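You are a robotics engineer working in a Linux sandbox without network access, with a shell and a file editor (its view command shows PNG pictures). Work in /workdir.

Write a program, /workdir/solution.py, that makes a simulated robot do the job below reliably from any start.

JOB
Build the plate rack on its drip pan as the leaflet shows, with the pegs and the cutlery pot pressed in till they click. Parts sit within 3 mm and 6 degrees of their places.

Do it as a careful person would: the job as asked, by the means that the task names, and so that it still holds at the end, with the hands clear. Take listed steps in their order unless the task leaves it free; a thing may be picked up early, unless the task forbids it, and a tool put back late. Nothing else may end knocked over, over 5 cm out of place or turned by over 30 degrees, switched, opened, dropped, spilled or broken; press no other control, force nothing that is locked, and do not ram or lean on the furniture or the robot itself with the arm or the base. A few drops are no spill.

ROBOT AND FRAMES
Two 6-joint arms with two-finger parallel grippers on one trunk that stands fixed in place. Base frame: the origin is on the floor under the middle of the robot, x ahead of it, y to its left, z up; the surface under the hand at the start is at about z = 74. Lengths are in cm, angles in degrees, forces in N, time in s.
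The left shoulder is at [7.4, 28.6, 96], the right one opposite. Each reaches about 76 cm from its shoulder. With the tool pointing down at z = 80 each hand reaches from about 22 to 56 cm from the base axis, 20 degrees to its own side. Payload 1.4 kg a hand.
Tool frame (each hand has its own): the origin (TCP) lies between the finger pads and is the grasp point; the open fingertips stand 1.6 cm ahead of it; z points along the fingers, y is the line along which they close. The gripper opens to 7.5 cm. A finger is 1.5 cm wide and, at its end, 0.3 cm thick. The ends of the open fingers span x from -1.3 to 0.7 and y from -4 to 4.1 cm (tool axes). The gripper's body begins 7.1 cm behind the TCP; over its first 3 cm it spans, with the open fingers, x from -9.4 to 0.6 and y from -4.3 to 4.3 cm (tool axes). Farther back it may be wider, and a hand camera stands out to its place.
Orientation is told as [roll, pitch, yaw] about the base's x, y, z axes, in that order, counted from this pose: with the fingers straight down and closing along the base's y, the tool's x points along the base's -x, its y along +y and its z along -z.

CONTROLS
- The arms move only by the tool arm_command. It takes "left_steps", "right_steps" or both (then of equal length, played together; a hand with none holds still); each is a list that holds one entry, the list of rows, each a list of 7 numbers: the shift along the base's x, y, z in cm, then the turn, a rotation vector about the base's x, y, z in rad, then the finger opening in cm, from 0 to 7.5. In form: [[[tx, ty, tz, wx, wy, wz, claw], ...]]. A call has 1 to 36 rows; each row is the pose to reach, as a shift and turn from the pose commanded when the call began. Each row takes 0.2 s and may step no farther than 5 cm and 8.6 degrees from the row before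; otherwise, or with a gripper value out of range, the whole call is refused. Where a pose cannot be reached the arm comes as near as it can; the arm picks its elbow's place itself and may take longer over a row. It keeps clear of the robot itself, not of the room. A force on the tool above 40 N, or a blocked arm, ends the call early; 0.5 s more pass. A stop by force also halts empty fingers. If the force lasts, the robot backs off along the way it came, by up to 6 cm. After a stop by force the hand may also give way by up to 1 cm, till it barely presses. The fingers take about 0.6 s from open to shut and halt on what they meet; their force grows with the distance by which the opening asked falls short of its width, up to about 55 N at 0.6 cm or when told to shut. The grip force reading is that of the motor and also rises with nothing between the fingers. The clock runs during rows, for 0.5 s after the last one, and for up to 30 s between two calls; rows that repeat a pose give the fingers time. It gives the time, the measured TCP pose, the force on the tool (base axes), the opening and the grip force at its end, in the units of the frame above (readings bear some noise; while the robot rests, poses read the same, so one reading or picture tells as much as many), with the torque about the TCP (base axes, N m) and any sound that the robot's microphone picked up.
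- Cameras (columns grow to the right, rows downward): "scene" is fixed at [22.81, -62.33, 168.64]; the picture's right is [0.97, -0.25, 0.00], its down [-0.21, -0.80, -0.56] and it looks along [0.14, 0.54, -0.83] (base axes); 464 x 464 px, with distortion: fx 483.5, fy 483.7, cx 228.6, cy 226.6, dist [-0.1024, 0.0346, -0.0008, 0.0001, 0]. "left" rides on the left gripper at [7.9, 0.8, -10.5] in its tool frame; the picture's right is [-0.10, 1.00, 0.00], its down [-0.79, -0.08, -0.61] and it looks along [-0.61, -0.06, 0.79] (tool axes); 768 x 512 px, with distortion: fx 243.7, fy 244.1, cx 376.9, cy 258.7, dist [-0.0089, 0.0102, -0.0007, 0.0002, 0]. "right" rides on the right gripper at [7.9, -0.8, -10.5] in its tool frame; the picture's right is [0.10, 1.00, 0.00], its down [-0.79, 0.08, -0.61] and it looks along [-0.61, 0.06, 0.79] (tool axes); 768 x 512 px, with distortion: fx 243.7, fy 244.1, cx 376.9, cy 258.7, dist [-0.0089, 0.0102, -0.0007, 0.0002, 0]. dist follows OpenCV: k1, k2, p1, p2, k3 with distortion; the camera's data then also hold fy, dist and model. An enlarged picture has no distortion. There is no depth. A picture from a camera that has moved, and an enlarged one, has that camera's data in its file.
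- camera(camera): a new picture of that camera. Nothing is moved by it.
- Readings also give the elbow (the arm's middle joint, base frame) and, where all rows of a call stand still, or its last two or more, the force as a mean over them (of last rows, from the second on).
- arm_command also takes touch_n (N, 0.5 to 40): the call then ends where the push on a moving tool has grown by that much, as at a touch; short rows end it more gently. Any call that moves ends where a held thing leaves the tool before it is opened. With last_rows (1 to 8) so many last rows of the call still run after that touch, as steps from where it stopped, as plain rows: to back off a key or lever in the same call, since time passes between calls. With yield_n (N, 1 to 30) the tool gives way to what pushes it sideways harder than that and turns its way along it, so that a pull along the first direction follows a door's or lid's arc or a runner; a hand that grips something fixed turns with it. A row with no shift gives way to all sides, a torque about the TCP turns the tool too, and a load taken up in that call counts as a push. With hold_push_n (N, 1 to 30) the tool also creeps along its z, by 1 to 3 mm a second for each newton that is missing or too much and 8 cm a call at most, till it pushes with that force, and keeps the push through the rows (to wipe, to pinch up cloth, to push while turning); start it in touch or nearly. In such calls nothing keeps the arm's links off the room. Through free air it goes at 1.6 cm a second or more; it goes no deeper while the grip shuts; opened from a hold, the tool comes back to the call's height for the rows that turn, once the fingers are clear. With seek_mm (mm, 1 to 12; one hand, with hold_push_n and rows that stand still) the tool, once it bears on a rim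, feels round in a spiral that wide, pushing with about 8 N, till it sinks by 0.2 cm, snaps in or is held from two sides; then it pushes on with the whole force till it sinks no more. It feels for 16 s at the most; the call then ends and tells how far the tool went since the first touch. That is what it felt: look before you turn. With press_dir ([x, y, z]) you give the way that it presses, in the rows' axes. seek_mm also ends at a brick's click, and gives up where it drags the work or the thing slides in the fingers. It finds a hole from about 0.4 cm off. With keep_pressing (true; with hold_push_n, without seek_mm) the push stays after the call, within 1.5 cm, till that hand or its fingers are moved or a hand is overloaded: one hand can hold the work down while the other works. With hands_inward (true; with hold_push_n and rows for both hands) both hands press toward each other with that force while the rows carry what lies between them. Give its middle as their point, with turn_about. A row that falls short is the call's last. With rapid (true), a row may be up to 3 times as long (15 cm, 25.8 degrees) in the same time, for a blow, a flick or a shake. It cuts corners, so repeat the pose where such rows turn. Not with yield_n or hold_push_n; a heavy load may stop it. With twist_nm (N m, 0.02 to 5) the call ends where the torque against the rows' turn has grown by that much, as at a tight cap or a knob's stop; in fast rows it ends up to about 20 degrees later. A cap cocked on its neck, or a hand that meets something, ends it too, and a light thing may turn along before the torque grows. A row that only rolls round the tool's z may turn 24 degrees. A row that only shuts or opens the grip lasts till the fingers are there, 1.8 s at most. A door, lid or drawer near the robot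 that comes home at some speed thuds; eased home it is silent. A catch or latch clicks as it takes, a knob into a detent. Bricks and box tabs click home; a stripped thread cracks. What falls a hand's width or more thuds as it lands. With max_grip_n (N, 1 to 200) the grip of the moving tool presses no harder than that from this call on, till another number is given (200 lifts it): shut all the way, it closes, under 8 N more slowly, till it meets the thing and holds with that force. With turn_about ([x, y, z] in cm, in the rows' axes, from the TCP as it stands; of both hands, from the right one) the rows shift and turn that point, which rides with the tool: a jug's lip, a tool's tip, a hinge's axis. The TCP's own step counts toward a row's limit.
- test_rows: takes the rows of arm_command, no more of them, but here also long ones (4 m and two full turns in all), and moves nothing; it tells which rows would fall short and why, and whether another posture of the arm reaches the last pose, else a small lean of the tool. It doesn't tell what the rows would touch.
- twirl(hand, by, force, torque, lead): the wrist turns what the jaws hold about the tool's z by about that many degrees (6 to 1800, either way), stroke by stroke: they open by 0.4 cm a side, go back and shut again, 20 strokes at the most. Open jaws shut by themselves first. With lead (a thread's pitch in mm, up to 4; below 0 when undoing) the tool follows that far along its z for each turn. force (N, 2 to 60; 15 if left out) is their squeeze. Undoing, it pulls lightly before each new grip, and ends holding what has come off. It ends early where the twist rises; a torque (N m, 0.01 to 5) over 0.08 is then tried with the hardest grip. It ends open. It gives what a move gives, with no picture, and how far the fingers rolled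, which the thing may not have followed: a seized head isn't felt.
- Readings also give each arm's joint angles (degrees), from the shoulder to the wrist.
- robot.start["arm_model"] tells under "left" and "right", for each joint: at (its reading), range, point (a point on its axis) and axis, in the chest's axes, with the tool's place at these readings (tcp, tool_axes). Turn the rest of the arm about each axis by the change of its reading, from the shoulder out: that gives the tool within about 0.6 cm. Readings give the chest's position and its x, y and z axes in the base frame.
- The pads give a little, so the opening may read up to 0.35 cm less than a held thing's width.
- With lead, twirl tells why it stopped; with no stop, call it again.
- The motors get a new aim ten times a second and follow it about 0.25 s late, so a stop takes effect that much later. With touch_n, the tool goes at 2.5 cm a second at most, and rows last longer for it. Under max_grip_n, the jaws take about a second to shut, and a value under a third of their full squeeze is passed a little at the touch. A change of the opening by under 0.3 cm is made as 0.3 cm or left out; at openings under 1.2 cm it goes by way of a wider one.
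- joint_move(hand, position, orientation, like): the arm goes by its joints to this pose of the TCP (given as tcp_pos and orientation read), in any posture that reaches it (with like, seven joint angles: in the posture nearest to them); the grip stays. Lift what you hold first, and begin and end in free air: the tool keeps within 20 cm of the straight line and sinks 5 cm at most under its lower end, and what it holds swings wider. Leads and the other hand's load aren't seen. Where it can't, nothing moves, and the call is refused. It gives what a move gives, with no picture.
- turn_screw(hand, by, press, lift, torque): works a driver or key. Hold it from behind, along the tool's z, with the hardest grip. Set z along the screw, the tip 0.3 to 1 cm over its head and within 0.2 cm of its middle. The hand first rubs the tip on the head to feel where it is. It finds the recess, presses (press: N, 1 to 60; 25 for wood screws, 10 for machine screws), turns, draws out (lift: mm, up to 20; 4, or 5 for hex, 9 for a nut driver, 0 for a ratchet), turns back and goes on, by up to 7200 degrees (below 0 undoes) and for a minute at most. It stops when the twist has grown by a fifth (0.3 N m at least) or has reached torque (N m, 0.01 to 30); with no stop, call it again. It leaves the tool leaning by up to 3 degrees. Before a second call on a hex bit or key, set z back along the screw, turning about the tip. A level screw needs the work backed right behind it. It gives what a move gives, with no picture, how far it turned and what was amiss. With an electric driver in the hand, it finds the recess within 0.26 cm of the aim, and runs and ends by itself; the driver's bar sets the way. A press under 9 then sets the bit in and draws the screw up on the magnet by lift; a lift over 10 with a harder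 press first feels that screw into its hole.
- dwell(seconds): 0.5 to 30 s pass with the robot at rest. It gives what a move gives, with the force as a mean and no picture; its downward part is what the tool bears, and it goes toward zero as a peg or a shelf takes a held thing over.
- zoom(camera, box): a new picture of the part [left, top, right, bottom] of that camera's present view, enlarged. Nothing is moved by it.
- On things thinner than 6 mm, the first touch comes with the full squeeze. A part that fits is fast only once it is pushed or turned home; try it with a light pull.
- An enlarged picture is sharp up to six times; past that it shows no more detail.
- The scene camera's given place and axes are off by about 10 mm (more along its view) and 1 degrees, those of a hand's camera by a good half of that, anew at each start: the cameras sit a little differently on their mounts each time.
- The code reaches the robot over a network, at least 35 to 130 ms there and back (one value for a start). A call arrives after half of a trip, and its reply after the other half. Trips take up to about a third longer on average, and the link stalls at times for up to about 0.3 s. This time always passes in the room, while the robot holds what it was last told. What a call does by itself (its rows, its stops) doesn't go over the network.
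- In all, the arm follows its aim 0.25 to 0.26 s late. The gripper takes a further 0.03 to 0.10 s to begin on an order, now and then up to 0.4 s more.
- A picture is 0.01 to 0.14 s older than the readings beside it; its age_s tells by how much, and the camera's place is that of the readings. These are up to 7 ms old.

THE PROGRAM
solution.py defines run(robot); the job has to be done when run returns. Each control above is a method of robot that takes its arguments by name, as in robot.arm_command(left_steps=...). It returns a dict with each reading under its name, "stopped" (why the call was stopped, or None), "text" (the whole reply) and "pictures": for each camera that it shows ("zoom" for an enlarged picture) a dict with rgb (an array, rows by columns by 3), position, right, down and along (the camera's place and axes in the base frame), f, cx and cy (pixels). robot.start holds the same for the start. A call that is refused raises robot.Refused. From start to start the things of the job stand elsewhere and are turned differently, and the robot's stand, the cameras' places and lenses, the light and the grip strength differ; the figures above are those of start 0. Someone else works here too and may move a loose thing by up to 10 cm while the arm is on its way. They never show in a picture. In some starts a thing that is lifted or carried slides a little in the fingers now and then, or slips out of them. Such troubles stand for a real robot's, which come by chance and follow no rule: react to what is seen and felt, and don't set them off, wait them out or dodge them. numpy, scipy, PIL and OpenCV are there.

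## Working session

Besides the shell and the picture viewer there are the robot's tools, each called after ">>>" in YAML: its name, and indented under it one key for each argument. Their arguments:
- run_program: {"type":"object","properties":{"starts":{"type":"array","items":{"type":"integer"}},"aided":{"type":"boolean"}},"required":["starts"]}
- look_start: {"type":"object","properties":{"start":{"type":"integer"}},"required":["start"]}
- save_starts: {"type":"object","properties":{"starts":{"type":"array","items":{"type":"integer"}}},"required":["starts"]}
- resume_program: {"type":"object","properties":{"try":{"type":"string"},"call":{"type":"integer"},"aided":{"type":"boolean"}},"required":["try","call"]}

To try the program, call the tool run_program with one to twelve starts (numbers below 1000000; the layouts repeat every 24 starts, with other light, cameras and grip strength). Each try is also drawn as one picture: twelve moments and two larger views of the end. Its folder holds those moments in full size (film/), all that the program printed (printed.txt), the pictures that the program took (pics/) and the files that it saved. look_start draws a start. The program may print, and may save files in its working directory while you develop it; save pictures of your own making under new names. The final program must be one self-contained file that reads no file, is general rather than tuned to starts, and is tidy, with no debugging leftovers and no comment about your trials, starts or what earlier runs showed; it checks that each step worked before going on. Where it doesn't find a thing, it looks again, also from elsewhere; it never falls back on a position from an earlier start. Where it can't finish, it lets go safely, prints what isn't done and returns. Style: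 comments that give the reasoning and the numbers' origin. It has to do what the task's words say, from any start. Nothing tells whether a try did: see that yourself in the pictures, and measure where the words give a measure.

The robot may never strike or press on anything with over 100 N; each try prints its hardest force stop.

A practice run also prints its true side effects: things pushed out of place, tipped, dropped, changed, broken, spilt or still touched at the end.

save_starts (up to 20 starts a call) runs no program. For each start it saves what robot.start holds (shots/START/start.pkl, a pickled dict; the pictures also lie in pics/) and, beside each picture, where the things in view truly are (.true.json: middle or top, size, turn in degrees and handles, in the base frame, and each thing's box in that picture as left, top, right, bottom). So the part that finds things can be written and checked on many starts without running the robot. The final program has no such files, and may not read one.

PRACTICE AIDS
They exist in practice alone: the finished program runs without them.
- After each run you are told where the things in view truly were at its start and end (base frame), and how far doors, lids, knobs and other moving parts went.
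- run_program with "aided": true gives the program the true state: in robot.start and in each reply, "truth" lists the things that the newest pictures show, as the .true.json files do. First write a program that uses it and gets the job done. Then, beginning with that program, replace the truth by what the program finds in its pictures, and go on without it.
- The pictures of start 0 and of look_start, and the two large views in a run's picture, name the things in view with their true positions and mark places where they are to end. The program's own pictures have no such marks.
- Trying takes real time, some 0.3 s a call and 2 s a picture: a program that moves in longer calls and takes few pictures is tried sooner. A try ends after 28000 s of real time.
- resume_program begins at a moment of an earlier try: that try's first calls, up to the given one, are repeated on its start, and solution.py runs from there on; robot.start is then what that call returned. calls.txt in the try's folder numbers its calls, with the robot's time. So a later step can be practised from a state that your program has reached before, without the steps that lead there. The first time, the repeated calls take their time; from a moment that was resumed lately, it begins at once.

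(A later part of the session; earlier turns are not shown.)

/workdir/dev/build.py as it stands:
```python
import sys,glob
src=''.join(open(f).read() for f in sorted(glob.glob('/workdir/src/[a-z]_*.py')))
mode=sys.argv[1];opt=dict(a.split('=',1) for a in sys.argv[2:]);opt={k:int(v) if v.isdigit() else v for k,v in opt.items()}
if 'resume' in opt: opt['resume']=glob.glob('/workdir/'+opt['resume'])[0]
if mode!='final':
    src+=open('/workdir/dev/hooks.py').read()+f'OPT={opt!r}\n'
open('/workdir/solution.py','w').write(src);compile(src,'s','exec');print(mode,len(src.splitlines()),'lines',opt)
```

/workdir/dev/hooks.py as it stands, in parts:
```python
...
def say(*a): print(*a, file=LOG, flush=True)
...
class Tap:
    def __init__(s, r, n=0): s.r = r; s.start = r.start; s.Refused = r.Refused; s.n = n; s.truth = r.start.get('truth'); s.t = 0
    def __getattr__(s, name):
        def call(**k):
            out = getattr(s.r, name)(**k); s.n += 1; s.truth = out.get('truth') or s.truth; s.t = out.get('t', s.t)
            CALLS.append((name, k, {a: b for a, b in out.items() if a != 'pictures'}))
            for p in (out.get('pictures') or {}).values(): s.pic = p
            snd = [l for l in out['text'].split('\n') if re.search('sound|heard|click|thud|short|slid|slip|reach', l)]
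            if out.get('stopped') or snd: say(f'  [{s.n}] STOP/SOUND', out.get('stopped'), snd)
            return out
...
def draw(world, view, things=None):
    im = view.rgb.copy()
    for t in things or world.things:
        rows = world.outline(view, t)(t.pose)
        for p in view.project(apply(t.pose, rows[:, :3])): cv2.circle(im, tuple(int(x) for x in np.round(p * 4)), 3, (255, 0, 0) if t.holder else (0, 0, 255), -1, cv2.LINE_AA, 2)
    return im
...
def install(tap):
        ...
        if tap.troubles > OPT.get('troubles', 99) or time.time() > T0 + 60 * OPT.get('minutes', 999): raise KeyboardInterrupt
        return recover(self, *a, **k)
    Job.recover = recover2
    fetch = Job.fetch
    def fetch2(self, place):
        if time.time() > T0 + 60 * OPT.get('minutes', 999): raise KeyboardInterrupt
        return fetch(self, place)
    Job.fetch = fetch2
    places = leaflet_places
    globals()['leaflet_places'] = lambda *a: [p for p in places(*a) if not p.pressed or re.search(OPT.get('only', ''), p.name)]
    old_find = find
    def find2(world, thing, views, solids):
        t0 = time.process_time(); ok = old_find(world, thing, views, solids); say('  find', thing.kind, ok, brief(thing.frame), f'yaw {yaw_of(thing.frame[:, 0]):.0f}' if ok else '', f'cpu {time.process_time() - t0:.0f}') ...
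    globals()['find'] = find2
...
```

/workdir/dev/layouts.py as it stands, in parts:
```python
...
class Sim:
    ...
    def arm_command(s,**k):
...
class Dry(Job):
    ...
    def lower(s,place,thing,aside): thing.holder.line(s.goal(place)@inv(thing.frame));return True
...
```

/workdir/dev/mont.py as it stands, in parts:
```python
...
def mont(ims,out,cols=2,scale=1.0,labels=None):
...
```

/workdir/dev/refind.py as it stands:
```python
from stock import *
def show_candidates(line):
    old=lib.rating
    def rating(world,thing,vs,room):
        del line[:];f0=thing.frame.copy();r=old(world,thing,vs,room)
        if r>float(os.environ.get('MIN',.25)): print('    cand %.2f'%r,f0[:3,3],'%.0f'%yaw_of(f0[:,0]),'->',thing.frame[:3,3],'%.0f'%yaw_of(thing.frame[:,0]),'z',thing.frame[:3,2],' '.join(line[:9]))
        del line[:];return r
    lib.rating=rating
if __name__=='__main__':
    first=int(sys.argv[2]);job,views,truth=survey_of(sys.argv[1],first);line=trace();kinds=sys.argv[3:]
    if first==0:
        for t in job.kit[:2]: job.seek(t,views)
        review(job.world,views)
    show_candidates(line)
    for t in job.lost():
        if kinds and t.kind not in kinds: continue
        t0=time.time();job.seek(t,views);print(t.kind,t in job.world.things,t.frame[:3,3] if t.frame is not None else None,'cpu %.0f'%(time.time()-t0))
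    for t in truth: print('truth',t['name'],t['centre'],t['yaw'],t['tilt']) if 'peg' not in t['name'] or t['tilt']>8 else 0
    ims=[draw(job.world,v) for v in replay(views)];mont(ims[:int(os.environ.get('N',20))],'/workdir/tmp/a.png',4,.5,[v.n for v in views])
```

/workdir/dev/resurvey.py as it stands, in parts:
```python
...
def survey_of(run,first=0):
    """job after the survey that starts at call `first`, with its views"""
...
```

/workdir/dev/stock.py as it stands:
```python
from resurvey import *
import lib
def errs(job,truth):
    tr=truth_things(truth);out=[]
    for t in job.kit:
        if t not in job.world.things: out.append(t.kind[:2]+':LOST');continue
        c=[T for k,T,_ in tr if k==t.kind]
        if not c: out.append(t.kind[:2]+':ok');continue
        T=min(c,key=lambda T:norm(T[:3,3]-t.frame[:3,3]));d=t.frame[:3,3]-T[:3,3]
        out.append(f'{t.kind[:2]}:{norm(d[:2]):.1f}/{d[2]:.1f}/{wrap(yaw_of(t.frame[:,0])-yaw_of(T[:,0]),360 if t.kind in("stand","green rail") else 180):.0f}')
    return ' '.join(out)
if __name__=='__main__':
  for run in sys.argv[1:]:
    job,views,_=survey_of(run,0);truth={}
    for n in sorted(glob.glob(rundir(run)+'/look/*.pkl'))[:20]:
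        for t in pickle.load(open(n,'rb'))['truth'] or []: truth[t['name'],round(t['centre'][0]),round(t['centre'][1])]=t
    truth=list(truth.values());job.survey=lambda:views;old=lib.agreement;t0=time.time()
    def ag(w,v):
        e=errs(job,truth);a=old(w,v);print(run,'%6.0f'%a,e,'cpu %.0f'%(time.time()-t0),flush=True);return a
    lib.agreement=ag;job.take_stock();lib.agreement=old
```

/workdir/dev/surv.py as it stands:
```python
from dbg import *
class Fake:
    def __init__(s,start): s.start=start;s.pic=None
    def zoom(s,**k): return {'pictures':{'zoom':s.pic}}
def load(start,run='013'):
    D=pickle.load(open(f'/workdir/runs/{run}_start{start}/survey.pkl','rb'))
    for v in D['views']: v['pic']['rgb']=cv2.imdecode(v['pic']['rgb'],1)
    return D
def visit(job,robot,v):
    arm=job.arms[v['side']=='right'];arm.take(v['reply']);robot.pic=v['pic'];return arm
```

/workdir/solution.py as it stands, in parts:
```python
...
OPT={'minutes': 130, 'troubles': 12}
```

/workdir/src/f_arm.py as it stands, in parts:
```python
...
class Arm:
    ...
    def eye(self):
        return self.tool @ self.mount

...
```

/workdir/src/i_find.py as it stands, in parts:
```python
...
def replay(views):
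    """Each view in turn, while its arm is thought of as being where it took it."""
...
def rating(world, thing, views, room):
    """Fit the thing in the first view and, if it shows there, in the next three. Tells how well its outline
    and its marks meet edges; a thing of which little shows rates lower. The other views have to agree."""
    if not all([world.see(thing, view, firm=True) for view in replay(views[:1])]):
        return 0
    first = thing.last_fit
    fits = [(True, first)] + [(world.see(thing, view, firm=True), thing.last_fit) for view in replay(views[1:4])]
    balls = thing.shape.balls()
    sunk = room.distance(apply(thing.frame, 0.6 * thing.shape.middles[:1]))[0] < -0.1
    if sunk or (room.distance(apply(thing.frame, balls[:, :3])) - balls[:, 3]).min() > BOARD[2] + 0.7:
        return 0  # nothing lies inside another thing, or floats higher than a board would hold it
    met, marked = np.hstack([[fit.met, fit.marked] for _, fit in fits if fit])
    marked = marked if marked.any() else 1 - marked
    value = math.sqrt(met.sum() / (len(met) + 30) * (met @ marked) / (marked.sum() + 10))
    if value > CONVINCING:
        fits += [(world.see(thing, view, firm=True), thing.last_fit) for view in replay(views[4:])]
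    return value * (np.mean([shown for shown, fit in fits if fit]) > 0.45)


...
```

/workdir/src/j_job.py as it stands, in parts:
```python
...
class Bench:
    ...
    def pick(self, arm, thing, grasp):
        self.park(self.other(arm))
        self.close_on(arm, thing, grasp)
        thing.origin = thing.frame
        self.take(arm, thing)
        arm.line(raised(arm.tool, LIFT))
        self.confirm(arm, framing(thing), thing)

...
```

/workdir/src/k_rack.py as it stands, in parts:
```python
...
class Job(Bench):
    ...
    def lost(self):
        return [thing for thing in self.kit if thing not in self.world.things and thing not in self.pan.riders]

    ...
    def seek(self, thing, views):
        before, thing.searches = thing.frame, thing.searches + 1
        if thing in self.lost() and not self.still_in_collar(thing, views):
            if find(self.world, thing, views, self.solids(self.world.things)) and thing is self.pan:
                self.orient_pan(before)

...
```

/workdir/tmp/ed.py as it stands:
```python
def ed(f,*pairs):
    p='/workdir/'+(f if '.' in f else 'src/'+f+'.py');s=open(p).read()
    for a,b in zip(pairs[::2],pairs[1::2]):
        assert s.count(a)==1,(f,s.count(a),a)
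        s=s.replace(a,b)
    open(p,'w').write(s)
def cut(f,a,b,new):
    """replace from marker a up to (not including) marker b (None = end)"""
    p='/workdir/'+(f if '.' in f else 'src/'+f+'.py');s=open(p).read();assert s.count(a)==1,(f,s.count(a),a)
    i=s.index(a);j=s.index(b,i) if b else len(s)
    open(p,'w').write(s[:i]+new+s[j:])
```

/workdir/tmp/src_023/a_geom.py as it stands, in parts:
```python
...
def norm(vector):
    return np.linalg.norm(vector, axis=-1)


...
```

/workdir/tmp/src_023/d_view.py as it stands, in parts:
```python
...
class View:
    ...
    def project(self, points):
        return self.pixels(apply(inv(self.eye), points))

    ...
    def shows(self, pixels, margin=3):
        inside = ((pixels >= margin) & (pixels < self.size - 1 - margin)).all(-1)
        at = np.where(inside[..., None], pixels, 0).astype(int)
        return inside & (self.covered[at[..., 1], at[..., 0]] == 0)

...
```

```bash
cd /workdir/tmp; cat > e43.py <<'EOF'
from ed import *
ed('i_find','(met @ marked) / (marked.sum() + 10))\n','(met @ marked) / (marked.sum() + 10)) - 0.002 * first.surprise\n',
'''and its marks meet edges; a thing of which little shows rates lower. The other views have to agree."""''',
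'''and its marks meet edges. It rates lower if little of it shows, or far off its sighting; the other views have to agree."""''')
EOF
python e43.py; cd ../dev; export OMP_NUM_THREADS=1 OPENBLAS_NUM_THREADS=1; export MIN=.38; (for a in "023_start33 201" "023_start30 148" "023_start34 106"; do python refind.py $a; done > ../tmp/s1.txt 2>&1 & (for a in "023_start34 205" "023_start50 73" "023_start50 117" "023_start48 70"; do python refind.py $a; done) > ../tmp/s2.txt 2>&1; wait); cut -c1-200 ../tmp/s1.txt ../tmp/s2.txt | grep -v "truth \(drip\|rack\|plain\|green\)" | head -70; for r in 30 33 34 50 48; do ls ../runs/023_start$r/snap | grep survey | tr '\n' ' '; echo; done
```

```text
    cand 0.42 [ 48.01 -25.93  79.99] -157 -> [ 49.56 -24.8   78.9 ] -157 z [ 0.88  0.33 -0.33] 235r+48/38:1.51 229r+46/54:0.72 231r+45/36:0.38 233r+56/48:0.21 227r+34/33:0.37 221r+38/42:0.37 239r+34/4
    cand 0.42 [ 55.94 -22.52  76.51] -157 -> [ 56.82 -22.13  75.56] -157 z [-0.88 -0.31  0.37] 235r+63/47:0.41 229r+36/44:0.82 231r-31/38:0.40 233r+60/63:0.36 227r+36/40:0.34 221r-32/47:0.32 239r+47/5
    cand 0.48 [ 46.47 -26.34  80.5 ] -158 -> [ 46.18 -26.21  80.34] -158 z [ 0.84  0.34 -0.42] 221r+46/52:0.71 235r+54/35:0.18 229r+39/72:0.23 231r+63/61:0.69 233r+57/49:0.24 227r+41/45:0.27 239r+50/3
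    cand 0.42 [ 54.53 -23.08  77.2 ] -158 -> [ 55.32 -22.64  76.27] -158 z [-0.84 -0.33  0.43] 221r+38/16:1.25 235r+55/43:1.41 229r+58/52:0.57 231r+59/55:0.79 233r+61/58:0.39 227r+55/44:0.45 239r+46/4
    cand 0.46 [ 50.25 -24.9   78.79] -157 -> [ 49.33 -25.13  79.59] -157 z [ 0.82  0.35 -0.45] 235r+56/42:0.61 229r+49/48:1.25 231r+47/36:0.11 233r+66/56:0.16 227r+52/45:0.18 221r+51/39:0.52 223r+35/2
long peg True [ 46.18 -26.21  80.34] cpu 7
truth long peg [52.2, -23.2, 77.8] -85.0 63
Traceback (most recent call last):
  File "/workdir/dev/refind.py", line 10, in <module>
    first=int(sys.argv[2]);job,views,truth=survey_of(sys.argv[1],first);line=trace();kinds=sys.argv[3:]
                                           ~~~~~~~~~^^^^^^^^^^^^^^^^^^^
  File "/workdir/dev/resurvey.py", line 6, in survey_of
    Ds=[shot(run,n) for n in ns if n<=end];job=loads(Ds[-1]['post']);views=[]
                                                     ~~^^^^
IndexError: list index out of range
Traceback (most recent call last):
  File "/workdir/dev/refind.py", line 10, in <module>
    first=int(sys.argv[2]);job,views,truth=survey_of(sys.argv[1],first);line=trace();kinds=sys.argv[3:]
                                           ~~~~~~~~~^^^^^^^^^^^^^^^^^^^
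  File "/workdir/dev/resurvey.py", line 6, in survey_of
    Ds=[shot(run,n) for n in ns if n<=end];job=loads(Ds[-1]['post']);views=[]
                                                     ~~^^^^
IndexError: list index out of range
    cand 0.79 [40.97 20.61 74.6 ] 3 -> [40.91 20.52 74.77] 3 z [0.   0.01 1.  ] 227r+84/84:0.18 209l+73/87:0.15 207l+74/91:0.21 215l+72/83:0.11 217l+74/86:0.08 225r+81/84:0.18 213l+65/84:0.12 221l+86/
    cand 0.74 [41.12 20.27 74.6 ] 3 -> [40.95 20.56 74.76] 3 z [ 0.   -0.04  1.  ] 209l+81/88:0.53 213l+66/83:0.13 207l+61/83:0.18 215l+66/84:0.12 217l+74/85:0.07 225r+73/80:0.18 227r+82/82:0.14 221l+
    cand 0.60 [36.24 20.27 74.6 ] 3 -> [35.97 20.25 74.74] 3 z [0.   0.01 1.  ] 209l+71/64:0.14 207l+67/51:0.30 215l+59/56:0.13 217l+66/70:0.11 225r+73/63:0.22 227r+64/56:0.03 223r+61/58:0.10 213l+54/
    cand 0.60 [36.4  20.14 74.6 ] 3 -> [35.96 20.25 74.8 ] 3 z [0.   0.01 1.  ] 215l+66/58:0.44 209l+67/62:0.13 207l+59/51:0.22 217l+67/72:0.11 225r+73/63:0.14 227r+64/56:0.09 223r+61/58:0.03 213l+53/
    cand 0.50 [31.48 19.96 74.6 ] 3 -> [31.22 20.01 74.74] 3 z [0.   0.01 1.  ] 207l+62/40:0.19 209l+60/53:0.38 215l+58/43:0.29 225r+67/43:0.34 227r+51/42:0.02 223r+47/40:0.29 213l+62/88:0.31 217l+65/
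    cand 0.54 [31.49 20.14 74.6 ] 3 -> [31.04 20.02 74.82] 3 z [0.   0.01 1.  ] 215l+63/51:0.54 209l+64/54:0.04 207l+54/44:0.21 225r+70/54:0.20 227r+51/40:0.16 223r+48/42:0.12 213l+61/87:0.52 217l+66/
plain rail True [40.91 20.52 74.77] cpu 9
Traceback (most recent call last):
  File "/workdir/dev/refind.py", line 10, in <module>
    first=int(sys.argv[2]);job,views,truth=survey_of(sys.argv[1],first);line=trace();kinds=sys.argv[3:]
                                           ~~~~~~~~~^^^^^^^^^^^^^^^^^^^
  File "/workdir/dev/resurvey.py", line 6, in survey_of
    Ds=[shot(run,n) for n in ns if n<=end];job=loads(Ds[-1]['post']);views=[]
                                                     ~~^^^^
IndexError: list index out of range
    cand 0.39 [36.73 33.2  75.2 ] 3 -> [36.82 31.94 74.43] 3 z [-0.03  0.46  0.89] 129l+59/60:1.58 121l-35/31:0.44 127l-48/27:0.80 133l+45/46:0.17
    cand 0.57 [37.01 33.11 74.6 ] 6 -> [36.79 33.23 74.68] 3 z [ 0.01 -0.    1.  ] 121l+70/69:0.55 127l+61/46:0.56 129l+58/55:0.24 133l+62/57:0.17 137r+68/60:0.21 135r+68/55:0.12 125l+61/62:0.13 119l+
    cand 0.39 [43.57 33.41 74.6 ] 3 -> [43.48 33.53 74.81] 3 z [-0.01  0.01  1.  ] 127l+45/39:0.36 125l-35/30:0.42 121l+42/50:0.40 129l+40/39:0.32
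foot True [36.79 33.23 74.68] cpu 6
    cand 0.61 [31.31 27.87 74.6 ] 177 -> [31.35 27.84 74.65] -180 z [ 0.   -0.02  1.  ] 86l+66/63:0.25 80l+59/47:0.23 91r+70/61:0.28 93r+74/65:0.05 89r+71/60:0.06 78l+67/67:0.15 74l+68/61:0.09 72l+71/
    cand 0.62 [31.4  27.93 74.6 ] 0 -> [31.32 27.84 74.67] 1 z [ 0.   -0.02  1.  ] 91r+72/62:0.22 80l+65/48:0.28 86l+59/63:0.33 93r+75/65:0.11 89r+71/60:0.09 78l+66/66:0.13 74l+70/60:0.08 72l+70/63:0.
    cand 0.58 [31.43 27.05 74.6 ] 6 -> [31.3  27.76 74.66] 1 z [ 0.   -0.02  1.  ] 74l+70/59:0.87 80l+64/46:0.45 86l+59/62:0.37 91r+71/61:0.35 93r+75/65:0.12 89r+72/60:0.11 78l+66/66:0.15 72l+70/63:0.
    cand 0.58 [31.42 25.18 74.6 ] 0 -> [31.27 27.54 74.7 ] 0 z [ 0.   -0.02  1.  ] 93r+76/66:2.39 80l+56/42:0.73 74l+70/58:0.26 86l+59/63:0.47 91r+71/61:0.26 89r+71/61:0.09 78l+69/69:0.15 72l+70/64:0.
foot True [31.32 27.84 74.67] cpu 6
0000_survey.pkl 0149_survey.pkl 
0000_survey.pkl 0201_survey.pkl 
0000_survey.pkl 0107_survey.pkl 0205_survey.pkl 
0000_survey.pkl 0074_survey.pkl 0117_survey.pkl 0798_survey.pkl 0835_survey.pkl 0870_survey.pkl 0905_survey.pkl 0941_survey.pkl 0976_survey.pkl 1011_survey.pkl 1047_survey.pkl 1082_survey.pkl 1117_survey.pkl 1153_survey.pkl 1188_survey.pkl 1223_survey.pkl 1259_survey.pkl 1294_survey.pkl 1329_survey.pkl 1365_survey.pkl 1400_survey.pkl 
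0000_survey.pkl 0070_survey.pkl 
```

```bash
cd /workdir/dev; export OMP_NUM_THREADS=1 OPENBLAS_NUM_THREADS=1; export MIN=.38; (for a in "023_start30 149" "023_start34 107"; do python refind.py $a; done > ../tmp/s1.txt 2>&1 & (for a in "023_start50 74" ; do python refind.py $a; done) > ../tmp/s2.txt 2>&1; wait); cut -c1-170 ../tmp/s1.txt ../tmp/s2.txt | grep -v "truth \(drip\|rack\|plain\|green\)" | head -40; python refind.py 023_start33 201 >/dev/null; cat > ../tmp/crop.py <<'EOF'
import sys;sys.path.insert(0,'/workdir/dev')
from refind import *
first=int(sys.argv[2]);job,views,truth=survey_of(sys.argv[1],first);lost=job.lost()
for t in lost: job.seek(t,views)
at=np.array(eval(sys.argv[3])) if len(sys.argv)>3 else lost[-1].frame[:3,3]
ims=[];ns=[]
for v in replay(views):
    p=v.project(at)
    if v.shows(p,40):
        im=draw(job.world,v,[t for t in lost if t in job.world.things] or None);r=int(v.f*11/norm(v.eye[:3,3]-at))
        ims.append((norm(v.eye[:3,3]-at),cv2.resize(cv2.getRectSubPix(im,(2*r,2*r),tuple(map(float,p))),(420,420),interpolation=cv2.INTER_CUBIC),v.n))
ims.sort(key=lambda x:x[0]);ims=ims[:6];mont([i[1] for i in ims],'/workdir/tmp/a.png',3,1,[i[2] for i in ims])
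EOF
python ../tmp/crop.py 023_start33 201 "(52,-23,77.8)"
```

```text
    cand 0.73 [50.76 32.49 74.6 ] 153 -> [50.5  32.61 74.94] 152 z [-0.02 -0.04  1.  ] 165l+76/87:0.45 167l+81/89:0.08 163l+63/73:0.25 161l+67/71:0.14 159l+74/78:0.05 169
    cand 0.76 [50.7  32.55 74.6 ] 153 -> [50.5  32.61 74.91] 152 z [-0.01 -0.03  1.  ] 159l+75/76:0.44 165l+75/89:0.14 167l+83/89:0.08 163l+67/73:0.20 161l+69/71:0.12 169
    cand 0.49 [55.08 30.3  74.6 ] 153 -> [54.97 30.35 74.71] 152 z [-0.   -0.04  1.  ] 161l+53/44:0.72 165l+55/49:0.39 167l+63/50:0.13 159l+52/47:0.14 169l+53/50:0.07 157
    cand 0.50 [46.34 34.94 74.6 ] 153 -> [46.07 34.97 74.98] 152 z [-0.02 -0.03  1.  ] 165l+71/69:0.17 163l+52/45:0.41 161l+53/40:0.13 169l+49/47:0.15 159l+67/57:0.07 157
    cand 0.53 [55.15 30.35 74.6 ] 153 -> [55.   30.33 74.74] 152 z [-0.01 -0.04  1.  ] 153l+67/62:0.27 165l+51/46:0.29 167l+64/53:0.14 159l+54/46:0.17 161l+50/40:0.11 169
    cand 0.55 [46.28 35.   74.6 ] 153 -> [46.09 34.98 74.95] 152 z [-0.02 -0.04  1.  ] 159l+69/55:0.53 165l+70/72:0.22 163l+54/48:0.15 161l+53/40:0.10 169l+49/50:0.15 157
plain rail True [50.5  32.61 74.91] cpu 9
    cand 0.56 [36.81 16.79 74.6 ] 3 -> [36.49 16.76 74.61] 5 z [-0.   -0.01  1.  ] 115l+73/57:0.69 111l+52/49:0.33 117l+61/53:0.35 109l+66/61:0.25 119l+70/67:0.11 128r+65
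    cand 0.45 [36.72 16.64 74.6 ] 3 -> [36.51 16.58 74.5 ] 5 z [0.   0.05 1.  ] 117l+69/61:1.40 111l+42/39:0.83 109l+51/38:0.18 119l+48/44:0.54 128r+52/57:0.73 130r+55/66
    cand 0.58 [33.28 16.52 74.6 ] 6 -> [36.17 16.74 74.68] 5 z [ 0. -0.  1.] 111l+63/64:2.71 117l+63/53:0.90 109l+69/62:0.15 128r+64/63:0.20 130r+63/65:0.04 123l+76/86:0.
    cand 0.44 [29.57 15.93 75.2 ] 6 -> [29.57 16.14 74.72] 4 z [0.01 0.   1.  ] 109l+46/36:0.66 111l+47/49:0.39 117l+59/52:0.41 128r+39/44:0.27 130r+42/47:0.21 126r+36/35
    cand 0.44 [29.62 16.24 75.2 ] 3 -> [29.66 16.22 74.69] 5 z [ 0.   -0.01  1.  ] 128r+43/45:0.55 111l+50/49:0.44 117l+57/54:0.21 109l-46/30:0.49 130r+44/46:0.10 126r+37
foot True [36.17 16.74 74.68] cpu 7
    cand 0.52 [36.76 33.13 74.6 ] 3 -> [36.71 33.49 74.84] 3 z [ 0.02 -0.16  0.99] 84l+64/55:0.76 90l+50/46:0.71 95r+48/46:0.26 97r+66/60:0.11 86l+48/52:0.13 82l+46/37:0.
    cand 0.53 [36.22 30.8  74.6 ] 3 -> [36.8  32.96 74.65] 3 z [0.01 0.01 1.  ] 95r+69/58:2.42 84l-43/31:0.09 90l+58/56:0.26 97r+72/62:0.06 86l+51/46:0.21 82l+65/70:0.32 
foot True [36.8  32.96 74.65] cpu 7
```

View /workdir/tmp/a.png

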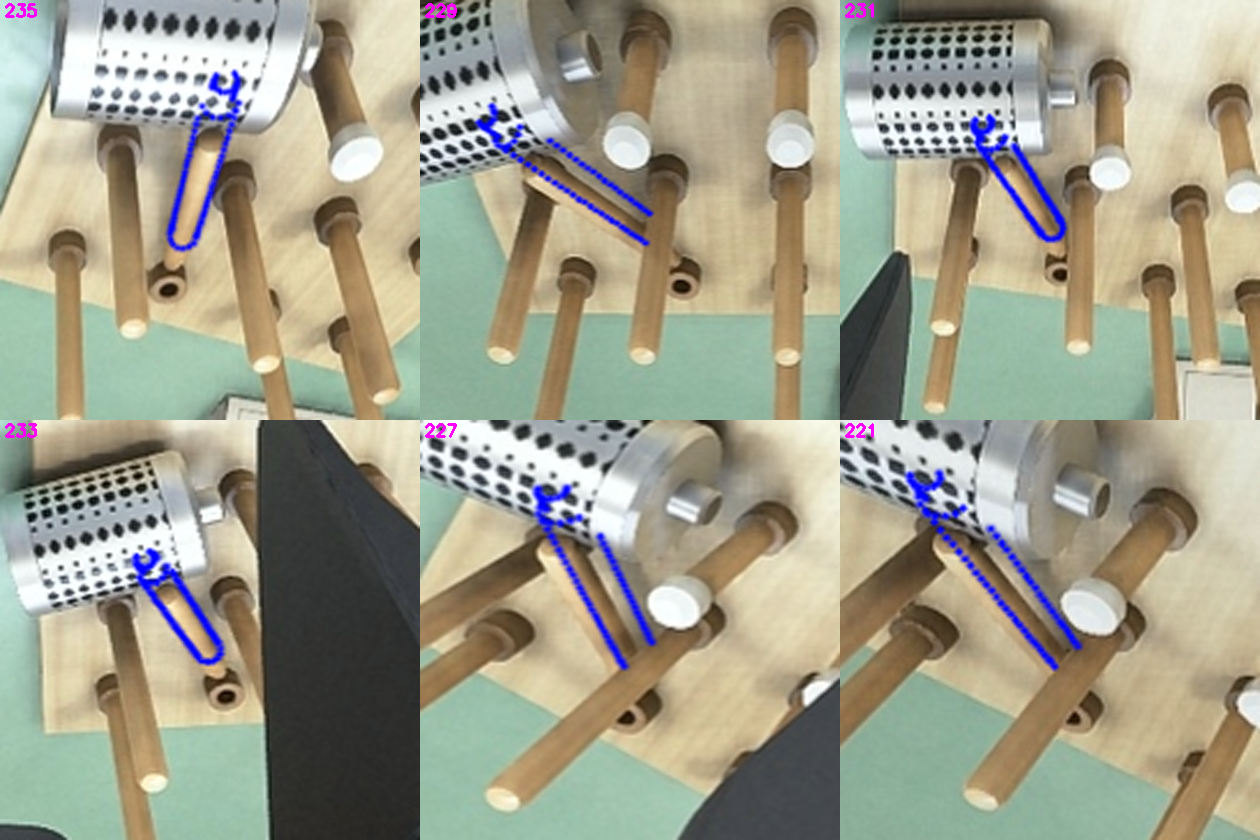

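```bash
cd /workdir/tmp; cat > e44.py <<'EOF'
from ed import *
ed('dev/hooks.py','''            out = getattr(s.r, name)(**k); s.n += 1;''','''            rows = next(iter(k.values()))[0] if name == 'arm_command' else []
            if s.dropping and len(rows) > 7 and rows[0][6] == 0:
                key = next(iter(k)); at = int(s.dice.integers(1, min(len(rows) - 3, 9))); s.dropping = False; s.drops += 1
                s.r.arm_command(**{key: [[r[:6] + [0.0 if i < at else s.drop_width] for i, r in enumerate(rows[:at + 3])]]}); s.n += 1
                out = s.r.arm_command(**{key: [[[0.0] * 7]]}); s.n += 1; out['stopped'] = f'forced drop in row {at}'; say(f'  [{s.n}] FORCED DROP row {at}')
                return out
            out = getattr(s.r, name)(**k); s.n += 1;''',
'''s.truth = r.start.get('truth'); s.t = 0''','''s.truth = r.start.get('truth'); s.t = 0; s.dropping = False; s.drops = 0; s.dice = np.random.default_rng(int(r.start['pictures']['left']['rgb'].sum()))''',
'''    places = leaflet_places
''','''    pick = Bench.pick
    def pick2(self, arm, thing, grasp):
        tap.dropping = False; pick(self, arm, thing, grasp)
        odds = OPT.get('drop', 0) * (2 if thing.kind == 'pot' else 1) * (not thing.given_up)
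        tap.dropping = tap.drops < OPT.get('drops', 3) and tap.dice.random() < odds / 100; tap.drop_width = min(7.5, arm.width + 2.5)
    Bench.pick = pick2
    places = leaflet_places
''')
EOF
python e44.py; cd ../dev; export OMP_NUM_THREADS=1 OPENBLAS_NUM_THREADS=1; (python layouts.py 0 5 > ../tmp/s1.txt 2>&1 & python layouts.py 7 9 > ../tmp/s2.txt 2>&1; wait); cut -c1-250 ../tmp/s1.txt ../tmp/s2.txt; cd ..; python dev/build.py dev drop=20 drops=3 minutes=110 troubles=14
```

```text
0 (32,5,-2) f:Rx-0z4.0l45 f:Lx0z2.2l10 p:Lx0z2.2l10 p:Lx0z2.2l10 g:Lx0z2.2l10 => g:Rx-5z0.9l90 => g:Lx0z2.2l10 p:Rx-0z4.0l60 cpu 46 t 667 
    90/15/24 111/23/29 116/23/29 90/43/35 113/15/35 78/23/35 83/23/35 89/33/35 86/33/35 70/23/35 109/33/35 130/23/35
5 (36,6,-90) f:Lx2z2.2l10 f:Lx-8z2.2l12 p:Lx0z2.2l10 p:Lx0z2.2l10 g:Lx0z2.2l10 p:Rx0z6.6l46 cpu 47 t 607 
    88/15/24 87/15/24 86/15/29 84/15/29 110/23/29 99/23/29 92/15/29 83/23/29 137/15/29 74/23/29 87/23/35 130/23/29
7 (50,5,-7) f:Lx0z2.2l10 f:Lx0z4.1l35 p:Lx0z2.2l10 p:Lx0z2.2l10 g:Lx0z2.2l20 l:Rx0z7.5l52 p:Rx-0z2.2l105 => p:Lx0z6.6l40 cpu 21 t 616 
    96/15/24 92/15/24 88/15/24 93/15/24 102/15/35 83/15/35 88/15/29 91/15/24 69/15/35 85/23/35 88/23/29 66/15/29
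9 (43,13,-12) f:Lx0z2.2l10 f:Lx0z2.2l20 p:Lx0z2.2l10 p:Lx0z2.2l10 g:Lx0z2.2l30 l:Lx0z7.5l46 p:Rx-0z2.2l105 => p:Lx0z6.6l15 cpu 34 t 624 
    86/15/29 90/15/24 94/15/24 94/23/29 105/15/35 100/15/35 96/23/29 106/23/29 87/23/35 90/23/29 75/23/29 67/15/29
dev 2409 lines {'drop': 20, 'drops': 3, 'minutes': 110, 'troubles': 14}
```

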